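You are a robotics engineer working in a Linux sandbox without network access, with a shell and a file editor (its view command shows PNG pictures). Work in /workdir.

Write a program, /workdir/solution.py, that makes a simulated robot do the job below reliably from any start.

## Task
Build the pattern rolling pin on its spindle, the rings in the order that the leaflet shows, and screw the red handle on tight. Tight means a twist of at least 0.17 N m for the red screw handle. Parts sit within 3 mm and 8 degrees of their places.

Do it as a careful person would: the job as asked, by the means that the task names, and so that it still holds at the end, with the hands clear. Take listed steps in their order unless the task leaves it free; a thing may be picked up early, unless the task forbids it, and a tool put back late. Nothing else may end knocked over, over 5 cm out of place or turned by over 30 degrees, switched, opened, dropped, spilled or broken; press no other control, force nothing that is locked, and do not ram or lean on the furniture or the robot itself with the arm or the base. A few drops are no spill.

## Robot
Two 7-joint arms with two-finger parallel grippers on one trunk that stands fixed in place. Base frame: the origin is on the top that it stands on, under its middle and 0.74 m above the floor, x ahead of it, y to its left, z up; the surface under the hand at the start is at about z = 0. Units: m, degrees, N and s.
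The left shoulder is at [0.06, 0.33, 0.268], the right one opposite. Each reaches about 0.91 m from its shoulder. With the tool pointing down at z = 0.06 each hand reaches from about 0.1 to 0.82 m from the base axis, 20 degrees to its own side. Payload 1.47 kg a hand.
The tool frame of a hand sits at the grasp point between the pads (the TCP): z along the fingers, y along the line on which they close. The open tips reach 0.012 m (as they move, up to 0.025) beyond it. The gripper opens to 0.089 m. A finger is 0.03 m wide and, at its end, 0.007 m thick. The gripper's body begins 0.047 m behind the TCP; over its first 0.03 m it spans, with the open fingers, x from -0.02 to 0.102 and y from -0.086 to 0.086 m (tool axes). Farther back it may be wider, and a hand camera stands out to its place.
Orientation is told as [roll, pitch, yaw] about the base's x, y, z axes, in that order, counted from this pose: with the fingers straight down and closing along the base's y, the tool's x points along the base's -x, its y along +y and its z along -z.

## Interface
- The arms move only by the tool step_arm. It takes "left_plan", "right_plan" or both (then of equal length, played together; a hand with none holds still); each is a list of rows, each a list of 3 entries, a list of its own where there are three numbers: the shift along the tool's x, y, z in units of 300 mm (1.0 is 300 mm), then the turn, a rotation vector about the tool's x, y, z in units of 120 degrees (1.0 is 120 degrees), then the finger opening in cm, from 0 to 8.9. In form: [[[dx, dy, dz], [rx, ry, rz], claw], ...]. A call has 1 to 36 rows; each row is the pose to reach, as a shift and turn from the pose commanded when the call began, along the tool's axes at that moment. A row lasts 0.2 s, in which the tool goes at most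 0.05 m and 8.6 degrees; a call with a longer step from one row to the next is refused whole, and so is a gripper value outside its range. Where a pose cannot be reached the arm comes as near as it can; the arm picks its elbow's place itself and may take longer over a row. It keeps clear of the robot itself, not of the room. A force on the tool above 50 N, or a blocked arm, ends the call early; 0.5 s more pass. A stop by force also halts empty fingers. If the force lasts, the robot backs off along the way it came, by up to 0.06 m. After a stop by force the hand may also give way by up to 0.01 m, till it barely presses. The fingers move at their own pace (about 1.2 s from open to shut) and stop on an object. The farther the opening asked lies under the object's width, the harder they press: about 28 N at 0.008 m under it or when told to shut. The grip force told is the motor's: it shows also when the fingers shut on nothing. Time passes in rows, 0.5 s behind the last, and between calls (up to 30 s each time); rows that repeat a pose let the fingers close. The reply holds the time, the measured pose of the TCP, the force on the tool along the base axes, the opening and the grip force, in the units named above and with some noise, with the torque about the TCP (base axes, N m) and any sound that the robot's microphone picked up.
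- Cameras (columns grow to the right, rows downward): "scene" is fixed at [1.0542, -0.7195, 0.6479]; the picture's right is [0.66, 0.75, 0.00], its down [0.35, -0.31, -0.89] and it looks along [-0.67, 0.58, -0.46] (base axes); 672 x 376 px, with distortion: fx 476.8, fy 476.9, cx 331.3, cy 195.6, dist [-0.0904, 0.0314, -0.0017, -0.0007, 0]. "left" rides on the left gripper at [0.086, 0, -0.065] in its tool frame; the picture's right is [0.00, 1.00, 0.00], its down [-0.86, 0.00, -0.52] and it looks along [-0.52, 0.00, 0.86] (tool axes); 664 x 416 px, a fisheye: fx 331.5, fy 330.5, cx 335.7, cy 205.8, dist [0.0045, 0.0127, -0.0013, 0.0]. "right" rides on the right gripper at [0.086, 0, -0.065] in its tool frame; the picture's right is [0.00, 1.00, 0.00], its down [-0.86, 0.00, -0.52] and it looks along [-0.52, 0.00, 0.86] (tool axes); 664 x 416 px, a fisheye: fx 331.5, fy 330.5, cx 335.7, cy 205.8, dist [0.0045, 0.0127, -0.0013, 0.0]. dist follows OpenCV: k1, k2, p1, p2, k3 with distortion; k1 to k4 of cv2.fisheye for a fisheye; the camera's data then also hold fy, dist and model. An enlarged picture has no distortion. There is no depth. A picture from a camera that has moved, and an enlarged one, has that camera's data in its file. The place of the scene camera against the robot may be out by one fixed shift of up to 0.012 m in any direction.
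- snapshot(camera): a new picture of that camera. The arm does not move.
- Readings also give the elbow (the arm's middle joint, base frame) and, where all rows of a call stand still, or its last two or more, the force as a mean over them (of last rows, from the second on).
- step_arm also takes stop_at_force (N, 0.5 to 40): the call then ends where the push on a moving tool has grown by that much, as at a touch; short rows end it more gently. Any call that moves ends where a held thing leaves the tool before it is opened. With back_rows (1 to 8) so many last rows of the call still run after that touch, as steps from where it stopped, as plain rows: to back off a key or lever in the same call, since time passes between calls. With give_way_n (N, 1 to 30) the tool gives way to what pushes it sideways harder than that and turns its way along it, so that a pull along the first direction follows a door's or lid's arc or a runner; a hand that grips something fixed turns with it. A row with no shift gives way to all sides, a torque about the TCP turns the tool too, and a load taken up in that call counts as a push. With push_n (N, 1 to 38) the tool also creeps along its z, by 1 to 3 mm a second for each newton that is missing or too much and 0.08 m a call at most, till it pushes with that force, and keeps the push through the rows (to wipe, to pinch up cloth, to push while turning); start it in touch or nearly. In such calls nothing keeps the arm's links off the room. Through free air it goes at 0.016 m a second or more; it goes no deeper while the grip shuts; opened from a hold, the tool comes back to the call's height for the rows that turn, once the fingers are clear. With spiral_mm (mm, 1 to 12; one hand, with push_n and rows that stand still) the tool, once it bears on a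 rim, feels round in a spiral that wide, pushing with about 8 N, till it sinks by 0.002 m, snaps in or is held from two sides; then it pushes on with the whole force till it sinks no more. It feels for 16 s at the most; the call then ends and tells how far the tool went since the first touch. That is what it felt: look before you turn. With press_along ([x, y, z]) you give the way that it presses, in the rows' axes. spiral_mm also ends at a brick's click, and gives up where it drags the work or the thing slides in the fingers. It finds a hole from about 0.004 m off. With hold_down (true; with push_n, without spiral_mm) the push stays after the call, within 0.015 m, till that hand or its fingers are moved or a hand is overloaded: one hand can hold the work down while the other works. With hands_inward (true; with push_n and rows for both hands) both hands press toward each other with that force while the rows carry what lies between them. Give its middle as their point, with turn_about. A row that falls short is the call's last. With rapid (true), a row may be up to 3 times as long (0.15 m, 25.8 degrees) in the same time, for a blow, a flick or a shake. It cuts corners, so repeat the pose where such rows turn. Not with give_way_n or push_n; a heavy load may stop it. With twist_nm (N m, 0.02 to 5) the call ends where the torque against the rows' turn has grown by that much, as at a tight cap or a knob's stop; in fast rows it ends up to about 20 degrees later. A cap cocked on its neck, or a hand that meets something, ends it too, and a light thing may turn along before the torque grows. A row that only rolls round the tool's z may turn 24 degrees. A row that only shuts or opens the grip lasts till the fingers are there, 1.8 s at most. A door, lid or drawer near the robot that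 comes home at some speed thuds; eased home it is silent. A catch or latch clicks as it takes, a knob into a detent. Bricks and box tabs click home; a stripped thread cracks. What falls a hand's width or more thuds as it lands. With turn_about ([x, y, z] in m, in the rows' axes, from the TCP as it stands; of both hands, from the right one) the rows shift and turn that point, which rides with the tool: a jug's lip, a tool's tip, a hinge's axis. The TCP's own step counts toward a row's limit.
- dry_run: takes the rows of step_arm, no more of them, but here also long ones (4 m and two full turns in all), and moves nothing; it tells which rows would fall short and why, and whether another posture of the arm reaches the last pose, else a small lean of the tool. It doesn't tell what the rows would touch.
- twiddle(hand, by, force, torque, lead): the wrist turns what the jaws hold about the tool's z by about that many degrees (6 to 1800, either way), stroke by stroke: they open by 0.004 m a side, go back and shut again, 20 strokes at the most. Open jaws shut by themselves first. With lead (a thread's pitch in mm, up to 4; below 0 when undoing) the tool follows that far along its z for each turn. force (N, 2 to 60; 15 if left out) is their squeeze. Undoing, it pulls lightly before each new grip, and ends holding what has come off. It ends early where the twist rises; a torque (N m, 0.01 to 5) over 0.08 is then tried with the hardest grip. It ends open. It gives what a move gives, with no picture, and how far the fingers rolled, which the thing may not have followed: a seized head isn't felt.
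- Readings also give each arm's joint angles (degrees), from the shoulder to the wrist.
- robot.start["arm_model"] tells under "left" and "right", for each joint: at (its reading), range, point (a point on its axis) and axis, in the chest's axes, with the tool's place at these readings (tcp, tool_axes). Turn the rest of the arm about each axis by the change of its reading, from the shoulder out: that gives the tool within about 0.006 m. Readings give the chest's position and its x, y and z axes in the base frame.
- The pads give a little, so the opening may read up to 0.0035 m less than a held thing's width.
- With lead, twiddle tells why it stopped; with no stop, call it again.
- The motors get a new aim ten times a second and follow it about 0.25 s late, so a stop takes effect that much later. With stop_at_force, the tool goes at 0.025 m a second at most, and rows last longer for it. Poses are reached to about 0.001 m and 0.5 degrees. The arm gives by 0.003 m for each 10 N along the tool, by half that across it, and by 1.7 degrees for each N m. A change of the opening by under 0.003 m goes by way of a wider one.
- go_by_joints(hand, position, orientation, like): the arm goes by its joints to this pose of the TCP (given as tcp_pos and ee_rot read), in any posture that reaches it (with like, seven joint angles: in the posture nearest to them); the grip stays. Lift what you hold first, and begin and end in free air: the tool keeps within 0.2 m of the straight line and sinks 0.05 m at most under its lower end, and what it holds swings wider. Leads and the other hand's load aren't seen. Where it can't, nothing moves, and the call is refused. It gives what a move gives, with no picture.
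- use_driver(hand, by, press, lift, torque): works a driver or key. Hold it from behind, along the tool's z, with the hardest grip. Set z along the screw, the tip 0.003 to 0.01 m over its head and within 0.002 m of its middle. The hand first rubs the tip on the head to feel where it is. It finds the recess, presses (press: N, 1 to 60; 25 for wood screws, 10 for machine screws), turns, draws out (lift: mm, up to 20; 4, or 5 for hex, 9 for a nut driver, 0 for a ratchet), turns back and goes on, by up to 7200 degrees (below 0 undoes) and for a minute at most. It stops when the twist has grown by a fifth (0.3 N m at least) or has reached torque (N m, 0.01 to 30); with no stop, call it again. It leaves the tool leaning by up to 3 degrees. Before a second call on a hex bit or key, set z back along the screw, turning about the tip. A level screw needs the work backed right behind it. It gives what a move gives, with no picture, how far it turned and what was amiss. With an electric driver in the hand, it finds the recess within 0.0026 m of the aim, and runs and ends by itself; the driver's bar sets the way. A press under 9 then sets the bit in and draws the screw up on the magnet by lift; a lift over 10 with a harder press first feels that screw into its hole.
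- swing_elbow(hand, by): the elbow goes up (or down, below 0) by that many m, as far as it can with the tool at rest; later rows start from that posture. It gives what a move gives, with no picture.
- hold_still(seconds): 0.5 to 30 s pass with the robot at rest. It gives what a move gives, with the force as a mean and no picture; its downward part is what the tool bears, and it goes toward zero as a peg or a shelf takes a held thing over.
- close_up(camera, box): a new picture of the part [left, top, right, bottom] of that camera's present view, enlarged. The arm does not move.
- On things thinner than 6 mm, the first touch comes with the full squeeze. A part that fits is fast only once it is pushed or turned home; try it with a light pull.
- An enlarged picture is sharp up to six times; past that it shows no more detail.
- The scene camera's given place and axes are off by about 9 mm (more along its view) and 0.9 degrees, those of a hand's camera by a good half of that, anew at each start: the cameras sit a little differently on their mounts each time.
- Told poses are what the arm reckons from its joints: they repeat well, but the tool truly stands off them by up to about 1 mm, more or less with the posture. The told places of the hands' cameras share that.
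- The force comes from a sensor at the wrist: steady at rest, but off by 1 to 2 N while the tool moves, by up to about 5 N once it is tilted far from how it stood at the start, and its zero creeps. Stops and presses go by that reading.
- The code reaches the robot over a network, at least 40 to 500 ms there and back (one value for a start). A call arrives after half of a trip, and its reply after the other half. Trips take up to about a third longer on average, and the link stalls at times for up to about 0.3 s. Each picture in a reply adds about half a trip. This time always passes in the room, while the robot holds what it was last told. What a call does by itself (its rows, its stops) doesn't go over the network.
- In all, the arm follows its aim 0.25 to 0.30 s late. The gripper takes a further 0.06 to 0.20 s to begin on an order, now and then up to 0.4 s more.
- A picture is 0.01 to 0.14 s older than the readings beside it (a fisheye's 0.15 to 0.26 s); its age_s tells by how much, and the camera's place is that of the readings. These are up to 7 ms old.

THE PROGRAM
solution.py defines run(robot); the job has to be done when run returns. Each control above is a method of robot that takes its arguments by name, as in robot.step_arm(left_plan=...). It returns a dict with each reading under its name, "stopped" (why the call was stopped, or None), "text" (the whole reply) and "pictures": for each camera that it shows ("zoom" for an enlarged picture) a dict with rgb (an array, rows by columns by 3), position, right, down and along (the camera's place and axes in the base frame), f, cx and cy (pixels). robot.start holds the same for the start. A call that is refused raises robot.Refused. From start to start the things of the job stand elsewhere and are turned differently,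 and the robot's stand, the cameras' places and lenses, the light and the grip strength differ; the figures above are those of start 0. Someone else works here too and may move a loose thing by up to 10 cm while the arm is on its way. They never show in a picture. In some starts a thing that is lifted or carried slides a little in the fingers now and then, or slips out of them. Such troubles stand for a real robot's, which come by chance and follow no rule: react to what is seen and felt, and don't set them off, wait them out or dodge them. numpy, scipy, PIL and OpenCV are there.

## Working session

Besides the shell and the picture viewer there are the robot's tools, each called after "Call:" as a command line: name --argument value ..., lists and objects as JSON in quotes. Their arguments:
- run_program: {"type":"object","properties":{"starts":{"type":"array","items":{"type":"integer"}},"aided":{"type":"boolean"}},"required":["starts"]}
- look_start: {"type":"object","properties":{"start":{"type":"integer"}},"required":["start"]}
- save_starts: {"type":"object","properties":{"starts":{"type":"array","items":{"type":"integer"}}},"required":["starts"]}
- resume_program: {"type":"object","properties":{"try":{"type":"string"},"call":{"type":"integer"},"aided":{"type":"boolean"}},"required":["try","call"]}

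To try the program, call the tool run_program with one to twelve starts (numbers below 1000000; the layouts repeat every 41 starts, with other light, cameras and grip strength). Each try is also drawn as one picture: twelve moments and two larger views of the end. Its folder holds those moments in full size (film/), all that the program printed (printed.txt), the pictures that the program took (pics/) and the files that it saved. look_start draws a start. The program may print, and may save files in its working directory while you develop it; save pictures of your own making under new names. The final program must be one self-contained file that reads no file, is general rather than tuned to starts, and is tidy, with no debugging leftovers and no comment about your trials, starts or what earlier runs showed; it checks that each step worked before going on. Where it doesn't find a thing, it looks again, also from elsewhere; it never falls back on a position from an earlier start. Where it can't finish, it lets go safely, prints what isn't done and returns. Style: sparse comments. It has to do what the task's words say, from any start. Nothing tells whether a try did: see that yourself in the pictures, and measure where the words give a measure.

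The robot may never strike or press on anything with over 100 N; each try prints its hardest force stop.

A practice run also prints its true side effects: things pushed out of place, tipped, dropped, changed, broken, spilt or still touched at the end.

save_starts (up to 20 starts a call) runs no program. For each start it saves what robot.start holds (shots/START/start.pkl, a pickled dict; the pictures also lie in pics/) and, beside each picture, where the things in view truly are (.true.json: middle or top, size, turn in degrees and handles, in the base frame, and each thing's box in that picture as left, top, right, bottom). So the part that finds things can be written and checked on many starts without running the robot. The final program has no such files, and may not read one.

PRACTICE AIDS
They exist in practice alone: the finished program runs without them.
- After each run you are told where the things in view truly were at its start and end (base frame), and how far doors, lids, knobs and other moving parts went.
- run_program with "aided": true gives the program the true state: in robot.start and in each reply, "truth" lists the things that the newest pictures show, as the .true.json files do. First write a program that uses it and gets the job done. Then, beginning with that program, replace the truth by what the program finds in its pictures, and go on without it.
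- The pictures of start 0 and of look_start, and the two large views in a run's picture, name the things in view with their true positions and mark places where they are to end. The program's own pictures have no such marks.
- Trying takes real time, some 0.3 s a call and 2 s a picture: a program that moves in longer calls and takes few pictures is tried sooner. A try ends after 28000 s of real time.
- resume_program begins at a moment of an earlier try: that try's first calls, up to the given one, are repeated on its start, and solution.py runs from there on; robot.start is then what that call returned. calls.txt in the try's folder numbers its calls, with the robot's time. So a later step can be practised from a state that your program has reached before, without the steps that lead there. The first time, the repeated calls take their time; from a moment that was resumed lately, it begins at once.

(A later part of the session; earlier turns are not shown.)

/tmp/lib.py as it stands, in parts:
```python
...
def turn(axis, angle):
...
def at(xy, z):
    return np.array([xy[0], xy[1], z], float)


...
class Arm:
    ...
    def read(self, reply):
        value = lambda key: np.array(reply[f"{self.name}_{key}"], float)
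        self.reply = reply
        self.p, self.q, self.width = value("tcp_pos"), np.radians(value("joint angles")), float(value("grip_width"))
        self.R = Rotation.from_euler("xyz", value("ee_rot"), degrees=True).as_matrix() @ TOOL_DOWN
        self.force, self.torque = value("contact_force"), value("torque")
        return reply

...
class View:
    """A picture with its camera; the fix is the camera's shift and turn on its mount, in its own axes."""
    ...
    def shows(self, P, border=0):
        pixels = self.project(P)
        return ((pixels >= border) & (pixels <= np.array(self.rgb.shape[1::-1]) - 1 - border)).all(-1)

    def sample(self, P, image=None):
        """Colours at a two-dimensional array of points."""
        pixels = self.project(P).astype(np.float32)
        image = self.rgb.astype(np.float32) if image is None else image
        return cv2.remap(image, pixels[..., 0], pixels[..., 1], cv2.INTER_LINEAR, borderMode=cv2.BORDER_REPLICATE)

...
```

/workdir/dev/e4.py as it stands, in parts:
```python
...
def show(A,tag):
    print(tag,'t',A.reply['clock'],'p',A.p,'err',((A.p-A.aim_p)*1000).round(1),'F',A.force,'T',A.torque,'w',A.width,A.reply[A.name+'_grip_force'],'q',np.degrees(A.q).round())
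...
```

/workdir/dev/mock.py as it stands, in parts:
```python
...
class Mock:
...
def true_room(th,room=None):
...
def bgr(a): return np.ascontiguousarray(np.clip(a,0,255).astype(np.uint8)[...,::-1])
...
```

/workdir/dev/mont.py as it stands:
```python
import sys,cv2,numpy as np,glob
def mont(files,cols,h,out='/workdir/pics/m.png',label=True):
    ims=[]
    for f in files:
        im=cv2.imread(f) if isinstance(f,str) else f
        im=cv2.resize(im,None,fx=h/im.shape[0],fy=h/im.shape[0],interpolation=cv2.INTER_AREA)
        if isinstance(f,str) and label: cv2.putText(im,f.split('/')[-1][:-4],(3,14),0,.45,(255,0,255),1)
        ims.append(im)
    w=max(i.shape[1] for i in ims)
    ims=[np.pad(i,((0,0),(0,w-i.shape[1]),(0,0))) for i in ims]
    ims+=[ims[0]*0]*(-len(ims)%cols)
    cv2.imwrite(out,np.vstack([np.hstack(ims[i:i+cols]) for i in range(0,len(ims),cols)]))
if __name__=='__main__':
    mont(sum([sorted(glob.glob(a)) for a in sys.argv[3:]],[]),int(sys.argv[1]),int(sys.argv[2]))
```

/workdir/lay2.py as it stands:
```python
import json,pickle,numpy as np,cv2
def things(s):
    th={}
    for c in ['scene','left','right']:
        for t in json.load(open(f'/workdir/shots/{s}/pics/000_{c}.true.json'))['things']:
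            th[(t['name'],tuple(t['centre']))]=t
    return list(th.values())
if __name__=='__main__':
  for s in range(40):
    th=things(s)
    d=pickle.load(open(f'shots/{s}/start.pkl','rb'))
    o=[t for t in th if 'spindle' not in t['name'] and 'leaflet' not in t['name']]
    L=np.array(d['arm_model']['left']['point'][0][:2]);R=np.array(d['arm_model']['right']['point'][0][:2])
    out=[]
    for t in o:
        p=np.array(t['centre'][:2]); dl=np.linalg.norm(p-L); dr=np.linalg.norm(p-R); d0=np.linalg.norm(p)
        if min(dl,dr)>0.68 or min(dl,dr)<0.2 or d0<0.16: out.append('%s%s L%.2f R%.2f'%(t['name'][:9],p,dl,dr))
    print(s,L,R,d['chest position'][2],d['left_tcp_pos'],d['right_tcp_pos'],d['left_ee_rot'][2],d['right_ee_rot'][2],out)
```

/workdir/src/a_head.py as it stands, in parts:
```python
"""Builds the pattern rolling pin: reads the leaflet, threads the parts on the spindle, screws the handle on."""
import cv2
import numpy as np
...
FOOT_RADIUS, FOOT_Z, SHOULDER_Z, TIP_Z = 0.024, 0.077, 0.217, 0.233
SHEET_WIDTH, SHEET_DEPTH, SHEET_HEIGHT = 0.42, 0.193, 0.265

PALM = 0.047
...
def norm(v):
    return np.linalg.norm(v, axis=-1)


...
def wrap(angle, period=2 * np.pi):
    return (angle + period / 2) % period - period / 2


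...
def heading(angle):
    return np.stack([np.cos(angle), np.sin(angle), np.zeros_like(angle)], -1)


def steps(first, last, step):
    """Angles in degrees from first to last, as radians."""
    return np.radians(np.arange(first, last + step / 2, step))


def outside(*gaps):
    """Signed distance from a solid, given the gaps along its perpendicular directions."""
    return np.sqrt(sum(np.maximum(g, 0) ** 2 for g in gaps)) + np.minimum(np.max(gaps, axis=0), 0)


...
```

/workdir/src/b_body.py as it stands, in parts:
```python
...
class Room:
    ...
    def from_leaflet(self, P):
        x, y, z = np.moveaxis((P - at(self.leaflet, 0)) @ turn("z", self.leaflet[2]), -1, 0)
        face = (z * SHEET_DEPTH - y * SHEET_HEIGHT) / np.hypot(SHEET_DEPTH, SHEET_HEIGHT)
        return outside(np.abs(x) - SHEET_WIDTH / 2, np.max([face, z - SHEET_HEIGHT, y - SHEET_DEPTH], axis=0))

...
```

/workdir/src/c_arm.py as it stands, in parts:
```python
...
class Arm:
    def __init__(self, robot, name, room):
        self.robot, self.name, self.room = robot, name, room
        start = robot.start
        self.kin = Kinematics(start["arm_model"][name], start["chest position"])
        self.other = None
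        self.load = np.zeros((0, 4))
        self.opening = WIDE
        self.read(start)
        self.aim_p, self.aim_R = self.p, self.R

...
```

View /workdir/pics/m.png

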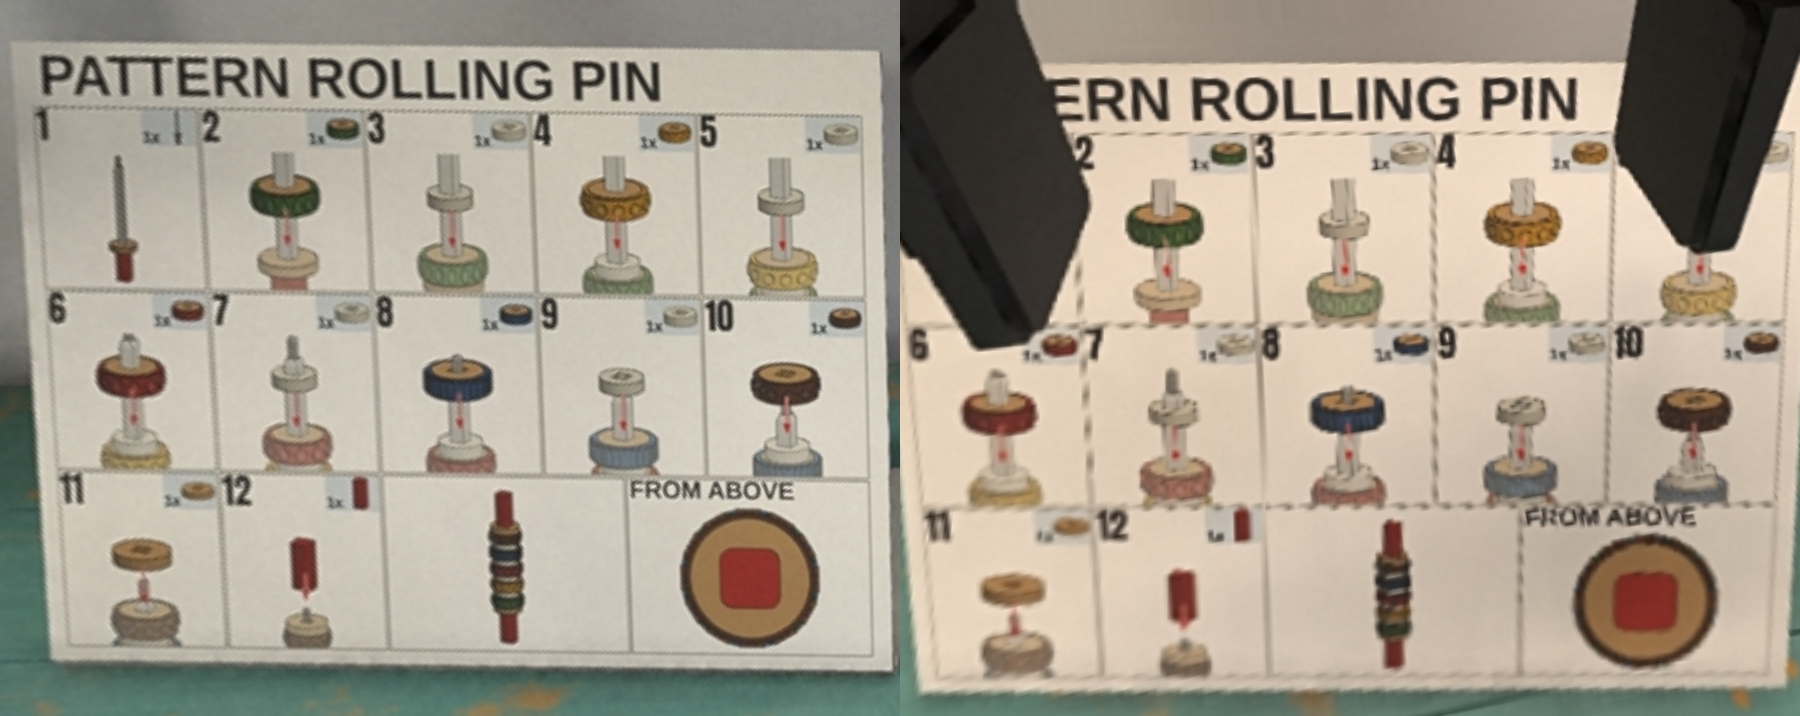

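```bash
cd /workdir && cat > /tmp/t.py <<'EOF'
exec(open('/tmp/lib.py').read()); exec(open('dev/mock.py').read())
rows=[];ims=[]
for s in range(40):
    room=true_room(things(s));st=Mock(s).start
    L=room.leaflet
    for c in ('right','left','scene'):
        V=View(st['pictures'][c])
        u,v=np.meshgrid(np.arange(-0.3,0.3,0.005),np.arange(-0.2,0.2,0.005))
        P=np.stack([u,v,0*u],-1)@turn('z',room.spindle_yaw).T+at(room.spindle,0)
        C=V.sample(P)[V.shows(P,5)]
        u,v=np.meshgrid(np.arange(-0.225,0.225,0.001),np.arange(0.312,-0.015,-0.001))
        P=np.stack([u,v*0.46,v*0.888],-1)@turn('z',L[2]).T+at(L,0)
        I=V.sample(P);I[~V.shows(P)]=0
        if s in (0,3,8,10,20,23,25,30):ims.append(bgr(I))
        W=I[20:-20,20:-20];W=W[W.sum(-1)>0]
        if len(C)<500 or len(W)<5000: continue
        t=np.median(C,0);w=W[W.sum(-1)>np.percentile(W.sum(-1),50)];w=np.median(w,0)
        rows.append([s,*t,*w,(t[1]-t[0])/t[1],(t[2]-t[0])/t[1],(w[1]-w[0])/w[1],(w[2]-w[0])/w[1],w[1]/t[1]])
R=np.array(rows)
for q in (0,3,10,50,90,97,100): print(q,np.percentile(R[:,1:],q,axis=0).round(2))
mont(ims,6,230)
EOF
python3 /tmp/t.py
```

```text
0 [ 74.59  97.53  87.68  99.84 120.54 108.88   0.18   0.05  -0.13  -0.25   0.73]
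3 [ 81.66 110.99 103.75 146.21 143.86 131.12   0.21   0.08  -0.09  -0.2    1.05]
10 [ 90.53 123.83 113.01 176.81 172.85 158.49   0.23   0.13  -0.08  -0.17   1.28]
50 [112.11 149.3  139.51 210.93 202.   187.68   0.26   0.18  -0.03  -0.1    1.36]
90 [133.01 175.12 166.73 241.74 234.14 220.59   0.29   0.24   0.01  -0.02   1.46]
97 [139.01 184.97 173.96 254.65 250.39 237.8    0.31   0.28   0.03   0.04   1.49]
100 [165.14 220.07 199.56 255.   254.91 254.72   0.33   0.34   0.24   0.14   1.63]
```

View /workdir/pics/m.png

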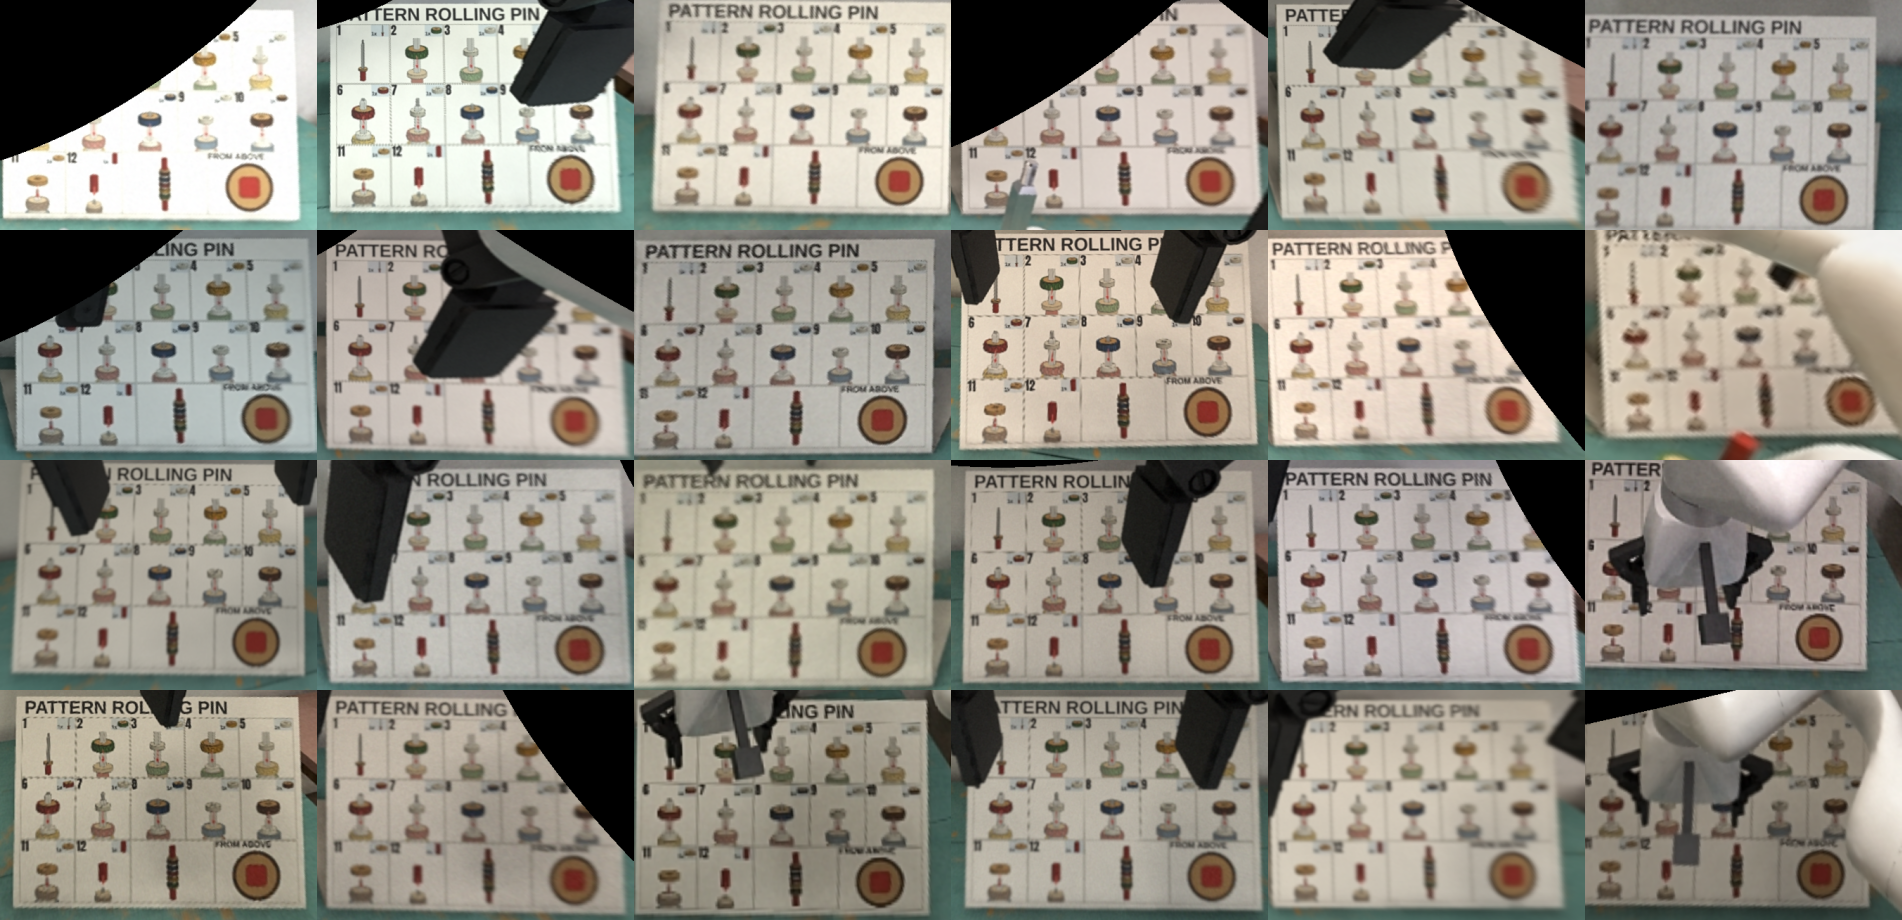

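```bash
cd /workdir && python3 - <<'EOF'
import re
s=open('src/a_head.py').read()
s=s.replace("SHEET_WIDTH, SHEET_DEPTH, SHEET_HEIGHT = 0.42, 0.193, 0.265\n","SHEET_WIDTH, SHEET_LENGTH, SHEET_LEAN, SHEET_DEPTH = 0.42, 0.297, np.radians(62.6), 0.193\nTABLE_COLOUR = np.array([112, 149, 140], np.float32)\n")
s=s.replace('''def outside(*gaps):''','''def grid(*axes):
    return np.stack(np.meshgrid(*axes, indexing="ij"), -1)


def spread(reach, step):
    return np.arange(-round(reach / step), round(reach / step) + 1) * step


def outside(*gaps):''')
open('src/a_head.py','w').write(s)
s=open('src/b_body.py').read()
s=s.replace('''        face = (z * SHEET_DEPTH - y * SHEET_HEIGHT) / np.hypot(SHEET_DEPTH, SHEET_HEIGHT)
        return outside(np.abs(x) - SHEET_WIDTH / 2, np.max([face, z - SHEET_HEIGHT, y - SHEET_DEPTH], axis=0))''','''        face, top = z * np.cos(SHEET_LEAN) - y * np.sin(SHEET_LEAN), SHEET_LENGTH * np.sin(SHEET_LEAN)
        return outside(np.abs(x) - SHEET_WIDTH / 2, np.max([face, z - top, y - SHEET_DEPTH], axis=0))''')
open('src/b_body.py','w').write(s)
EOF
cat > src/e_view.py <<'EOF'


# ---------------------------------------------------------------- pictures

def blur(image, sigma):
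    return cv2.GaussianBlur(image.astype(np.float32), (0, 0), sigma)


def disc(radius):
    return cv2.getStructuringElement(cv2.MORPH_ELLIPSE, (2 * radius + 1,) * 2)


def is_table(colours):
    r, g, b = np.moveaxis(colours, -1, 0)
    return (g - r > 0.11 * g + 2) & (b > r) & (b < 1.25 * g) & (g > 35)


class View:
    """A picture with its camera; the fix is the camera's shift and turn on its mount, in its own axes."""

    def __init__(self, picture, fix=np.zeros(6)):
        self.picture = picture
        axes = np.array([picture["right"], picture["down"], picture["along"]], float).T
        self.eye = np.array(picture["position"]) + axes @ fix[:3]
        self.axes = axes @ Rotation.from_rotvec(fix[3:]).as_matrix()
        self.size = np.array(picture["rgb"].shape[1::-1])

    @cached_property
    def rgb(self):
        """The picture with its colours scaled so that the table looks as usual."""
        rgb = self.picture["rgb"].astype(np.float32)
        table = rgb[::3, ::3][is_table(blur(rgb, 1.5)[::3, ::3])]
        return rgb * (TABLE_COLOUR / np.median(table, 0)) if len(table) > 1000 else rgb

    def project(self, P):
        """Pixels of points; far outside of the picture for those behind the camera or beyond its lens."""
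        lens = self.picture
        x, y, z = np.moveaxis((P - self.eye) @ self.axes, -1, 0)
        r = np.hypot(x, y) + 1e-12
        angle = np.arctan2(r, z)
        if lens.get("model") == "fisheye":
            scale = angle * np.polyval([*lens["dist"][::-1], 1], angle ** 2) / r
            x, y, limit = x * scale, y * scale, 1.05
        else:
            x, y, limit = x / np.maximum(z, 1e-6), y / np.maximum(z, 1e-6), 1.35
            if "dist" in lens:
                k1, k2, p1, p2, k3 = lens["dist"]
                r2, limit = x * x + y * y, 0.9
                gain = np.polyval([k3, k2, k1, 1], r2)
                x, y = x * gain + 2 * p1 * x * y + p2 * (r2 + 2 * x * x), y * gain + 2 * p2 * x * y + p1 * (r2 + 2 * y * y)
        pixels = np.stack([lens["f"] * x + lens["cx"], lens.get("fy", lens["f"]) * y + lens["cy"]], -1)
        return np.where((angle < limit)[..., None], pixels, -1e4)

    def shows(self, P, border=0):
        pixels = self.project(P)
        return ((pixels >= border) & (pixels <= self.size - 1 - border)).all(-1)

    def sample(self, P, image=None):
        """The image's values at points in the room; zero where the picture does not show them."""
        image = self.rgb if image is None else image
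        pixels = self.project(P).astype(np.float32).reshape(-1, 2)
        rows = np.pad(pixels, ((0, -len(pixels) % 1024), (0, 0))).reshape(-1, 1024, 2)
        values = cv2.remap(image, rows, None, cv2.INTER_LINEAR).reshape(-1, *image.shape[2:])
        return values[:len(pixels)].reshape(P.shape[:-1] + image.shape[2:])

    def onto(self, P, z):
        """Where the lines of sight through P meet the height z."""
        return self.eye + (P - self.eye) * ((z - self.eye[2]) / (P[..., 2] - self.eye[2]))[..., None]


def best_pose(score, middle, reach, step, rounds=4):
    """The pose that scores best: a search on a grid, then on ever finer ones."""
    middle, reach, step = (np.array(v, float) for v in (middle, reach, step))
    for _ in range(rounds):
        poses = middle + grid(*map(spread, reach, step)).reshape(-1, len(middle))
        scores = np.concatenate([score(poses[i:i + 2000]) for i in range(0, len(poses), 2000)])
        middle, reach, step = poses[scores.argmax()], np.where(reach > 0, step, 0), step / 3
    return middle, scores.max()


def placed(points, poses):
    """Points of a thing in the room, for each of its poses (x, y, yaw)."""
    poses = np.asarray(poses)
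    return points @ np.swapaxes(turn("z", poses[..., 2]), -1, -2) + (poses * [1, 1, 0])[..., None, :]
EOF
cat > src/f_scene.py <<'EOF'


# ---------------------------------------------------------------- the leaflet, the wall and the spindle

def on_sheet(uv):
    """Leaflet points from their places to the right of its middle and up from its lower edge."""
    u, v = np.moveaxis(np.asarray(uv, float), -1, 0)
    return np.stack([u, v * np.cos(SHEET_LEAN), v * np.sin(SHEET_LEAN)], -1)


def find_leaflet(views, near=None):
    """Seeks a sheet of printed paper that stands on the table; gives its pose and a score."""
    layers = []
    for view in views:
        rgb = blur(view.rgb, 0.8)
        grey = rgb.mean(-1)
        bare = cv2.morphologyEx(rgb, cv2.MORPH_CLOSE, disc(4))
        paper = (np.ptp(bare / [1.05, 1, 0.93], axis=-1) < 0.16 * bare[..., 1]) & (bare[..., 1] > 140)
        ink = paper & (grey < 0.88 * bare.mean(-1))
        printed = paper * np.minimum(blur(ink, 12) / 0.04, 1)
        layers.append(blur(printed - is_table(rgb), 1.5))

    half = SHEET_WIDTH / 2

    def scorer(edge):
        across, up = np.linspace(edge - half, half - edge, 7), np.linspace(edge, SHEET_LENGTH - edge, 4)
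        inner = on_sheet(grid(across, up).reshape(-1, 2))
        outer = np.r_[np.c_[across, np.full(7, -edge), np.zeros(7)], on_sheet(grid([-half - edge, half + edge], up).reshape(-1, 2))]
        points, weights = np.r_[inner, outer], np.r_[np.full(len(inner), 1 / len(inner)), np.full(len(outer), -1 / len(outer))]
        return lambda poses: sum(view.sample(placed(points, poses), layer) @ weights for view, layer in zip(views, layers))

    if near is None:
        near = best_pose(scorer(0.03), (0.5, 0, 0), (0.5, 0.8, np.pi), (0.04, 0.04, 0.2), 1)[0]
    near = best_pose(scorer(0.015), near, (0.06, 0.06, 0.25), (0.012, 0.012, 0.05), 2)[0]
    return best_pose(scorer(0.005), near, (0.016, 0.016, 0.06), (0.004, 0.004, 0.015), 3)


GROUND = grid(np.arange(-0.2, 1.1, 0.01), np.arange(-0.9, 0.9, 0.01), [0.0])[:, :, 0]


def find_table(views):
    """The outline of as much of the table as the pictures show."""
    seen = np.any([is_table(view.sample(GROUND)) & (norm(GROUND - view.eye) < 3 * view.eye[2]) for view in views], axis=0)
    labels, _ = ndimage.label(ndimage.binary_opening(seen, np.ones((3, 3))))
    areas = np.bincount(labels.ravel())
    wide = (labels > 0) & (areas[labels] > 100)
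    return cv2.convexHull(GROUND[wide][:, :2].astype(np.float32))[:, 0] if wide.any() else None


def find_wall(table, leaflet):
    """The wall rises from the table's edge behind the leaflet."""
    normals = heading(leaflet[2] + steps(70, 110, 0.5))
    reach = (table @ normals[:, :2].T).max(0)
    middle = (table.min(0) + table.max(0)) / 2
    best = (reach - normals[:, :2] @ (middle + leaflet[:2]) / 2).argmin()
    return normals[best], reach[best] + 0.005
EOF
sed -i 's/^import cv2$/from functools import cached_property\n\nimport cv2/' src/a_head.py
cat > /tmp/t.py <<'EOF'
import glob
exec(''.join(open(f).read() for f in sorted(glob.glob('src/[a-f]_*.py')))); exec(open('dev/mock.py').read())
for s in range(40):
    room=true_room(things(s));st=Mock(s).start
    Vs=[View(st['pictures'][c]) for c in ('right','left','scene')]
    t=time.time();L,sc=find_leaflet(Vs);t=time.time()-t
    n,d=find_wall(find_table(Vs[:2]),L)
    e=(at(L,0)-at(room.leaflet,0))@turn('z',L[2])
    foot=lambda p:(d-n[:2]@p)-(room.wall[1]-room.wall[0][:2]@p)
    print(s,'%.1fs'%t,'sc %.2f'%sc,(e[:2]*1000).round(),'%.1f'%np.degrees(wrap(L[2]-room.leaflet[2])),'wall',np.degrees(wrap(np.arctan2(n[1],n[0])-room.spindle_yaw-np.pi/2)).round(1),round(1000*foot(np.array([0.06,0.33]))),round(1000*foot(L[:2])))
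EOF
python3 /tmp/t.py
```

```text
0 0.5s sc 2.80 [5. 6.] 0.7 wall -6.3 42 -20
1 0.5s sc 2.17 [ 163. -100.] 17.7 wall -0.3 19 14
2 0.5s sc 2.50 [ -6. -27.] -2.7 wall -0.2 -2 -3
3 0.4s sc 2.67 [-17. -24.] 0.6 wall -17.4 150 -31
4 0.4s sc 2.56 [ 43. -19.] 2.2 wall -17.8 188 -28
5 0.4s sc 2.67 [  4. -14.] 0.9 wall -2.6 19 -5
6 0.4s sc 2.43 [ 132. -116.] 12.4 wall -0.1 7 5
7 0.4s sc 3.04 [-43.  -3.] -0.5 wall -16.0 129 -41
8 0.4s sc 2.67 [ -4. -11.] 1.0 wall -2.0 9 -10
9 0.4s sc 2.49 [ 13. -18.] 1.6 wall -13.4 80 -40
10 0.4s sc 2.83 [-1.  2.] 0.6 wall -0.4 -3 -5
11 0.4s sc 2.57 [32. 14.] 1.2 wall -18.8 200 -23
12 0.4s sc 2.46 [105. -34.] 10.8 wall -9.2 79 -26
13 0.4s sc 2.62 [-45.  -2.] -8.1 wall -24.1 214 -41
14 0.4s sc 2.62 [-29. -18.] -1.1 wall -20.6 172 -51
15 0.4s sc 2.28 [ 175. -164.] 8.1 wall 0.1 4 6
16 0.4s sc 2.50 [55. 18.] -5.7 wall -22.7 183 -57
17 0.4s sc 2.51 [18. -8.] 0.5 wall -11.5 86 -40
18 0.4s sc 2.79 [-1. -6.] -1.3 wall 0.7 -7 0
19 0.4s sc 3.11 [63. 23.] -5.4 wall -22.4 179 -61
20 0.4s sc 2.73 [-12. -24.] -0.1 wall -0.6 4 2
21 0.4s sc 2.44 [122. -61.] 7.1 wall -12.9 120 -34
22 0.4s sc 2.53 [ 77. -32.] 13.0 wall -7.0 62 -15
23 0.4s sc 3.04 [-2. -6.] -0.6 wall -25.6 132 -88
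24 0.4s sc 2.98 [ -5. -24.] 0.6 wall 0.1 5 6
25 0.4s sc 3.23 [-13. -15.] 1.4 wall -30.1 60 -117
26 0.4s sc 2.77 [-8.  1.] -1.2 wall -13.7 129 -18
27 0.4s sc 3.13 [-3. -9.] 0.6 wall -0.9 0 -8
28 0.4s sc 2.79 [-10. -14.] -0.4 wall -0.9 9 2
29 0.4s sc 3.22 [-4. -4.] -0.6 wall -0.1 -3 -4
30 0.4s sc 2.98 [-29.  -1.] -1.2 wall -0.2 -2 -3
31 0.4s sc 2.91 [ -1. -18.] 3.4 wall -5.6 33 -24
32 0.4s sc 2.76 [ -0. -16.] -0.4 wall -0.9 11 3
33 0.4s sc 2.53 [-66. -30.] -8.1 wall -24.1 213 -34
34 0.4s sc 2.82 [-2. -3.] -0.6 wall 0.4 -1 1
35 0.4s sc 2.55 [16. 27.] -10.4 wall -14.9 81 -67
36 0.4s sc 2.48 [ 12. -35.] 1.2 wall -0.8 10 2
37 0.4s sc 2.98 [ -7. -12.] -0.7 wall -0.7 -1 -7
38 0.4s sc 3.09 [-2. -4.] 0.4 wall -0.6 15 11
39 0.4s sc 2.93 [51. 39.] -12.7 wall -20.7 138 -80
```

```bash
cd /workdir && cat > /tmp/t.py <<'EOF'
import glob
exec(''.join(open(f).read() for f in sorted(glob.glob('src/[a-f]_*.py')))); exec(open('dev/mock.py').read())
ims=[]
for s in (15,13,21,25):
    room=true_room(things(s));st=Mock(s).start
    Vs=[View(st['pictures'][c]) for c in ('right','left','scene')]
    L,sc=find_leaflet(Vs)
    for V in Vs:
        im=bgr(V.rgb)
        for pose,col in ((L,(255,0,255)),(room.leaflet,(0,255,0))):
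            c=np.array([[-.21,0],[.21,0],[.21,.297],[-.21,.297],[-.21,0]]);c=np.concatenate([np.linspace(a,b,30) for a,b in zip(c,c[1:])])
            for p in V.project(placed(on_sheet(c),pose)): cv2.circle(im,tuple(p.astype(int)),1,col,-1)
        n,d=room.wall
        for p in V.project(n*d+np.cross(n,UP)*np.linspace(-1,1,200)[:,None]): cv2.circle(im,tuple(p.astype(int)),1,(0,0,255),-1)
        ims.append(im)
mont(ims,3,330)
EOF
python3 /tmp/t.py
```

```text
(no output)
```

View /workdir/pics/m.png

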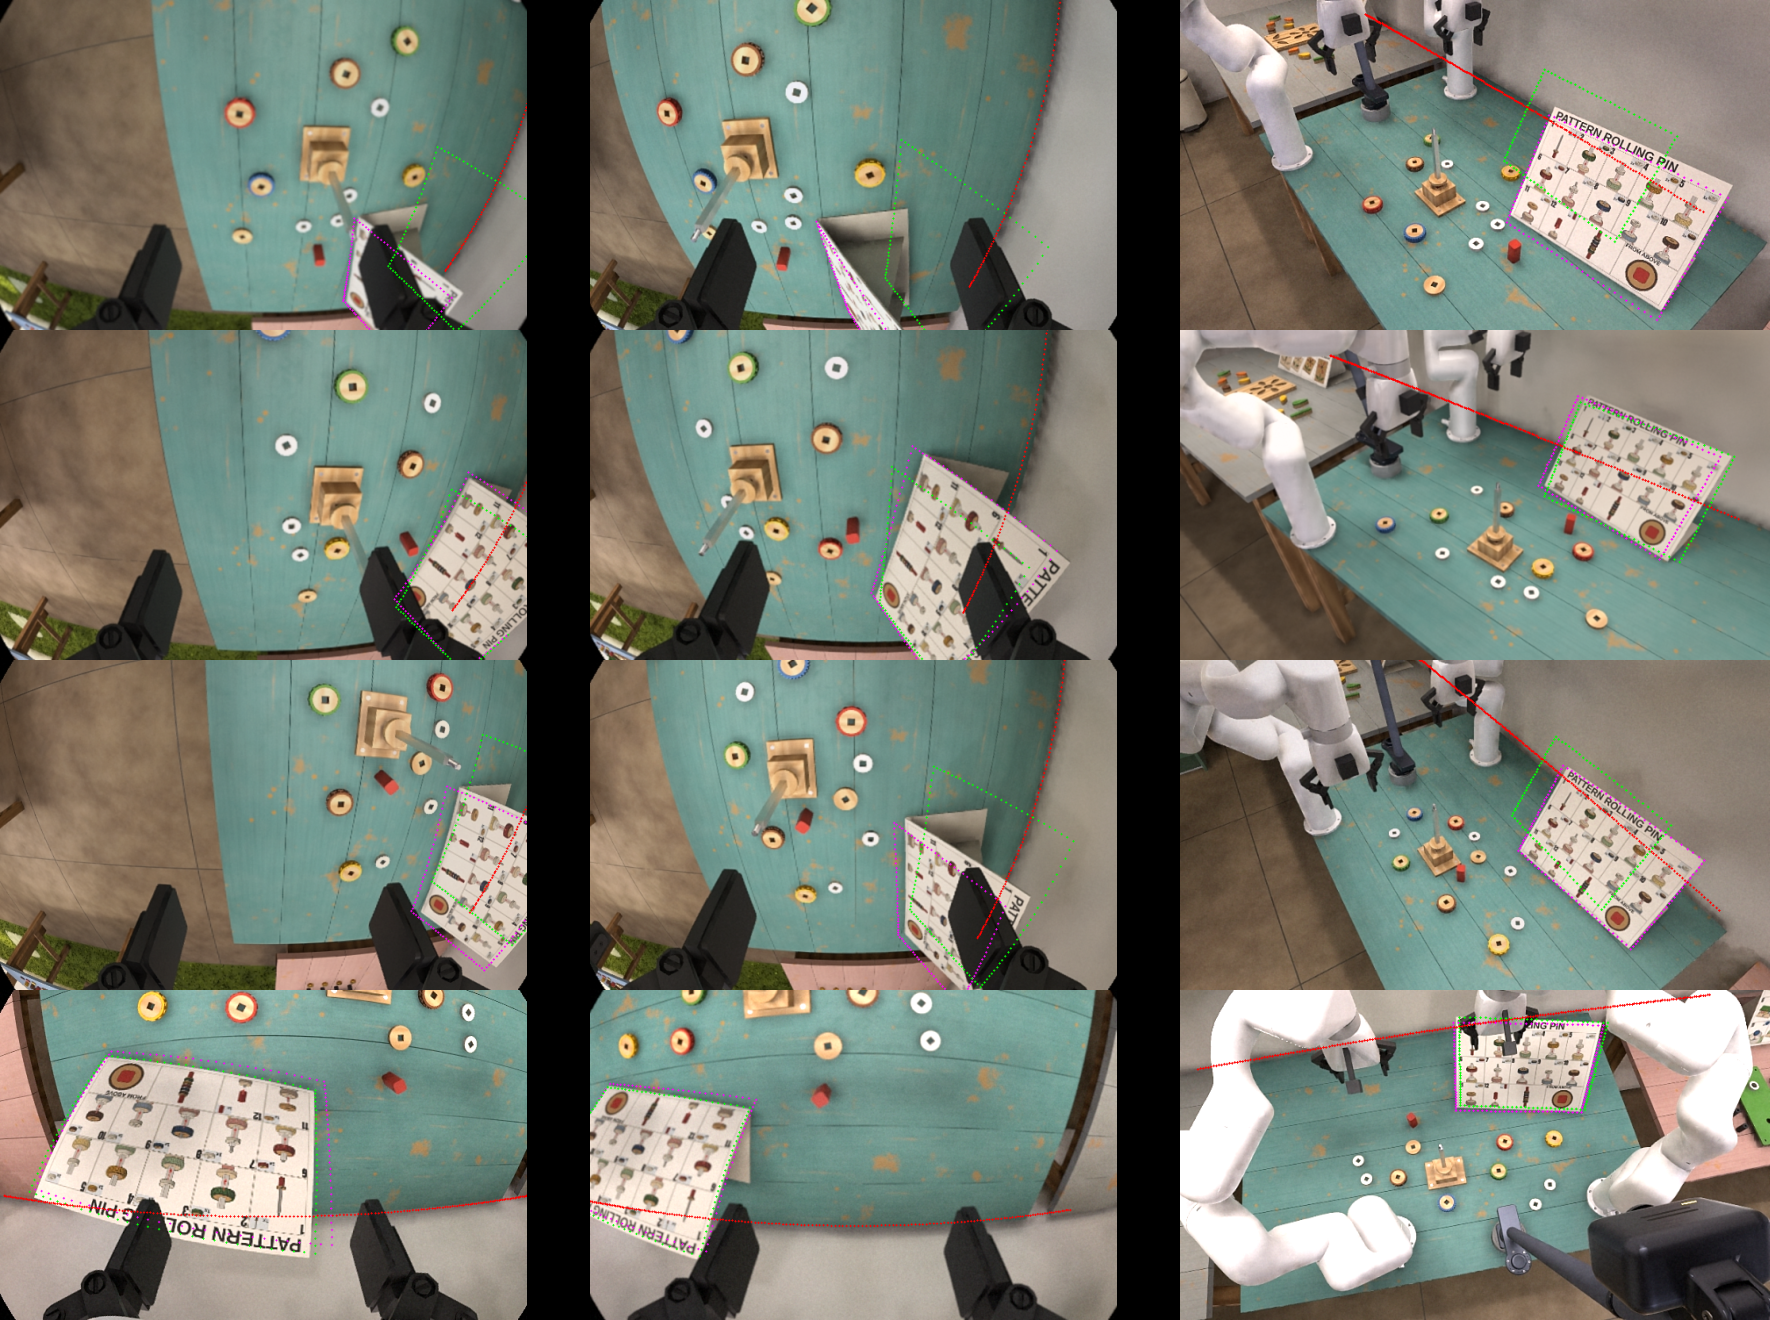

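```bash
cd /workdir && python3 - <<'EOF'
s=open('src/f_scene.py').read()
i=s.index('def find_table')
s=s[:i]+'''def find_table(views):
    """The cells of the ground grid where the pictures show bare table."""
    seen = np.any([is_table(view.sample(GROUND)) & (norm(GROUND - view.eye) < 3 * view.eye[2]) for view in views], axis=0)
    labels, _ = ndimage.label(ndimage.binary_opening(seen, np.ones((3, 3))))
    return (labels > 0) & (np.bincount(labels.ravel())[labels] > 100)


def find_wall(table, leaflet):
    """The wall rises from the table's straight edge behind the leaflet."""
    normals = heading(leaflet[2] + steps(65, 115, 0.5))
    reach = GROUND[table] @ normals.T
    edge = np.partition(reach, -5, axis=0)[-5]
    best = np.exp(-np.abs(edge - reach) / 0.015).sum(0).argmax()
    return normals[best], edge[best] + 0.003
'''
open('src/f_scene.py','w').write(s)
EOF
cat > /tmp/t.py <<'EOF'
import glob
exec(''.join(open(f).read() for f in sorted(glob.glob('src/[a-f]_*.py')))); exec(open('dev/mock.py').read())
for s in range(40):
    room=true_room(things(s));st=Mock(s).start
    has=any('leaflet' in t['name'] for t in things(s))
    Vs=[View(st['pictures'][c]) for c in ('right','left','scene')]
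    t=time.time();L,sc=find_leaflet(Vs);t=time.time()-t
    n,d=find_wall(find_table(Vs[:2]),L)
    e=(at(L,0)-at(room.leaflet,0))@turn('z',L[2])
    foot=lambda p:(d-n[:2]@p)-(room.wall[1]-room.wall[0][:2]@p)
    print(s,((e[:2]*1000).round(),'%.1f'%np.degrees(wrap(L[2]-room.leaflet[2]))) if has else L,'wall',np.degrees(wrap(np.arctan2(n[1],n[0])-room.spindle_yaw-np.pi/2)).round(1),round(1000*foot(np.array([0.06,0.33]))),round(1000*foot(L[:2])))
EOF
python3 /tmp/t.py
```

```text
0 (array([5., 6.]), '0.7') wall -5.8 33 -24
1 [0.8853 0.1542 0.3083] wall 2.7 -14 25
2 (array([ -6., -27.]), '-2.7') wall -0.7 -3 -9
3 (array([-17., -24.]), '0.6') wall 0.1 -7 -7
4 [0.7436 0.1827 0.0383] wall 0.2 2 4
5 (array([  4., -14.]), '0.9') wall -3.1 19 -9
6 [0.8538 0.1147 0.2167] wall -0.1 4 3
7 [ 0.6573  0.1978 -0.0083] wall 0.0 3 3
8 (array([ -4., -11.]), '1.0') wall -1.5 2 -12
9 (array([ 13., -18.]), '1.6') wall -12.9 69 -47
10 (array([-1.,  2.]), '0.6') wall 0.1 -6 -6
11 [0.732  0.2151 0.0217] wall 0.2 2 4
12 [0.7093 0.1858 0.1883] wall -0.2 -15 -17
13 [ 0.6551  0.2044 -0.1417] wall -0.1 14 13
14 [ 0.6702  0.1822 -0.0183] wall -0.1 -7 -7
15 [0.8969 0.0622 0.1417] wall 0.1 2 4
16 [ 0.6569  0.212  -0.1   ] wall 0.3 2 5
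17 (array([18., -8.]), '0.5') wall 0.0 -7 -7
18 (array([-1., -6.]), '-1.3') wall 0.2 -8 -6
19 [ 0.6653  0.2164 -0.095 ] wall 0.1 -7 -7
20 (array([-12., -24.]), '-0.1') wall -0.6 2 -1
21 [0.7284 0.1547 0.1233] wall 0.1 -17 -16
22 [0.6827 0.1858 0.2267] wall -2.0 13 -9
23 (array([-2., -6.]), '-0.6') wall -0.1 -7 -8
24 (array([ -5., -24.]), '0.6') wall 0.1 3 4
25 (array([-13., -15.]), '1.4') wall -0.1 3 2
26 (array([-8.,  1.]), '-1.2') wall -0.2 5 3
27 (array([-3., -9.]), '0.6') wall 0.1 -17 -17
28 (array([-10., -14.]), '-0.4') wall 0.1 4 5
29 (array([-4., -4.]), '-0.6') wall -0.6 -5 -10
30 (array([-29.,  -1.]), '-1.2') wall -0.2 -7 -8
31 (array([ -1., -18.]), '3.4') wall -0.1 -6 -7
32 (array([ -0., -16.]), '-0.4') wall -0.9 9 0
33 [ 0.6307  0.1791 -0.1417] wall -0.1 4 3
34 (array([-2., -3.]), '-0.6') wall -0.1 -6 -7
35 [ 0.6204  0.224  -0.1817] wall 0.1 -17 -17
36 (array([ 12., -35.]), '1.2') wall -0.8 7 0
37 (array([ -7., -12.]), '-0.7') wall -0.7 -4 -10
38 (array([-2., -4.]), '0.4') wall -0.6 12 8
39 [ 0.6582  0.2267 -0.2217] wall -0.2 -6 -8
```

```bash
cd /workdir && python3 - <<'EOF'
s=open('src/f_scene.py').read()
i=s.index('def find_wall')
s=s[:i]+'''def find_wall(table, leaflet):
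    """The wall rises from the table's edge behind the leaflet; all four edges tell how the table is turned."""
    normals = heading(leaflet[2] + steps(65, 115, 0.5) + steps(0, 270, 90)[:, None])
    rim = GROUND[table & ~ndimage.binary_erosion(table, iterations=4)]
    reach = normals @ rim.T
    edge = np.partition(reach, -5)[..., -5]
    best = np.exp(-np.abs(edge[..., None] - reach) / 0.015).sum((0, 2)).argmax()
    return normals[0, best], edge[0, best] + 0.003
'''
open('src/f_scene.py','w').write(s)
EOF
python3 /tmp/t.py | sed 's/.*wall//' | tr '\n' ';'
cat > src/g_parts.py <<'EOF'


# ---------------------------------------------------------------- finding the parts

def redness(colours):
    r, g, b = np.moveaxis(colours, -1, 0)
    return np.clip(((r - np.maximum(g, b) - np.abs(g - b)) / (r + 25) - 0.15) / 0.15, 0, 1)


def peaks(score, floor, apart):
    rows, columns = np.nonzero((score > floor) & (score >= cv2.dilate(score, disc(apart))))
    order = np.argsort(-score[rows, columns])
    return rows[order], columns[order]


def spot_parts(view):
    """Places that may hold a part: a dark hole in a bright face, or a solid patch of red."""
    step, reach = 0.0015, 1.5 * view.eye[2]
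    P = grid(view.eye[0] + spread(reach, step), view.eye[1] + spread(reach, step), [0.014])[:, :, 0]
    colours = view.sample(P)
    near = norm(P[..., :2] - view.eye[:2]) < reach
    on_table = cv2.blur(is_table(colours).astype(np.float32), (71, 71)) > 0.2
    red = blur(colours[..., 0], 1.2)
    around = np.min([np.roll(red, np.round(heading(a)[:2] * 0.013 / step).astype(int), (0, 1)) for a in steps(0, 330, 30)], axis=0)
    holed = blur((around - red) / (around + 20), 1) * (around > 130) * (red > 5)
    solid = cv2.distanceTransform((redness(blur(colours, 1)) > 0.5).astype(np.uint8), cv2.DIST_L2, 3) * step
    return (P[peaks(holed * near * on_table, 0.08, 12)][:, :2], P[peaks(blur(solid, 3) * near * on_table, 0.005, 25)][:, :2])
EOF
cat > /tmp/t2.py <<'EOF'
import glob
exec(''.join(open(f).read() for f in sorted(glob.glob('src/[a-g]_*.py')))); exec(open('dev/mock.py').read())
ims=[];fp=[0,0];tot=0;t0=time.time()
for s in range(40):
    room=true_room(things(s));st=Mock(s).start
    for c in ('right','left'):
        V=View(st['pictures'][c])
        H,Rr=spot_parts(V)
        for p in room.parts:
            P=at(p.xy,0.01)
            if not V.shows(P,20) or norm(p.xy-V.eye[:2])>1.4*V.eye[2]: continue
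            C=Rr if p.kind=='handle' else H
            tot+=1
            if not len(C) or norm(C-p.xy).min()>(0.05 if p.kind=='handle' else 0.02):
                u=V.project(P);im=cv2.getRectSubPix(bgr(V.rgb),(60,60),tuple(map(float,u)))
                if np.median(im[25:35,25:35])>45: ims.append(cv2.putText(cv2.resize(im,(120,120)),f'{s}{c[0]}',(2,14),0,.5,(255,0,255),1))
        for k,C in enumerate((H,Rr)):
            for xy in C:
                if min(norm(p.xy-xy) for p in room.parts if (p.kind=='handle')==k)>(0.02,0.05)[k] if any((p.kind=='handle')==k for p in room.parts) else True:
                    fp[k]+=1
                    u=V.project(at(xy,0.014));im=cv2.getRectSubPix(bgr(V.rgb),(60,60),tuple(map(float,u)))
                    ims.append(cv2.putText(cv2.resize(im,(120,120)),f'F{k} {s}{c[0]}',(2,14),0,.5,(0,0,0),2))
print(tot,len(ims)-sum(fp),fp,(time.time()-t0)/80)
mont(ims[:150],15,110)
EOF
python3 /tmp/t2.py
```

```text
 0.7 0 6; 0.2 11 14; -1.2 4 -7; 0.1 -7 -7; -0.3 6 2; -0.1 4 2; -0.1 4 3; 0.0 3 3; -1.0 -1 -10; 0.1 3 3; 0.1 -6 -6; 0.2 2 4; -0.2 -15 -17; -0.1 14 13; -0.1 -7 -7; 0.1 2 4; -0.2 5 2; 0.0 -7 -7; 0.2 -8 -6; 0.1 -7 -7; -0.1 3 2; 0.1 -17 -16; -0.0 3 3; -0.1 -7 -8; 0.1 3 4; -0.1 3 2; -0.2 5 3; 0.1 -17 -17; 0.1 4 5; -0.1 -7 -8; -0.2 -7 -8; -0.1 -6 -7; 0.1 2 4; -0.1 4 3; -0.1 -6 -7; 0.1 -17 -17; -0.3 5 2; -0.2 -6 -8; -0.1 13 12; -0.2 -6 -8;646 31 [136, 42] 0.16158442199230194
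```

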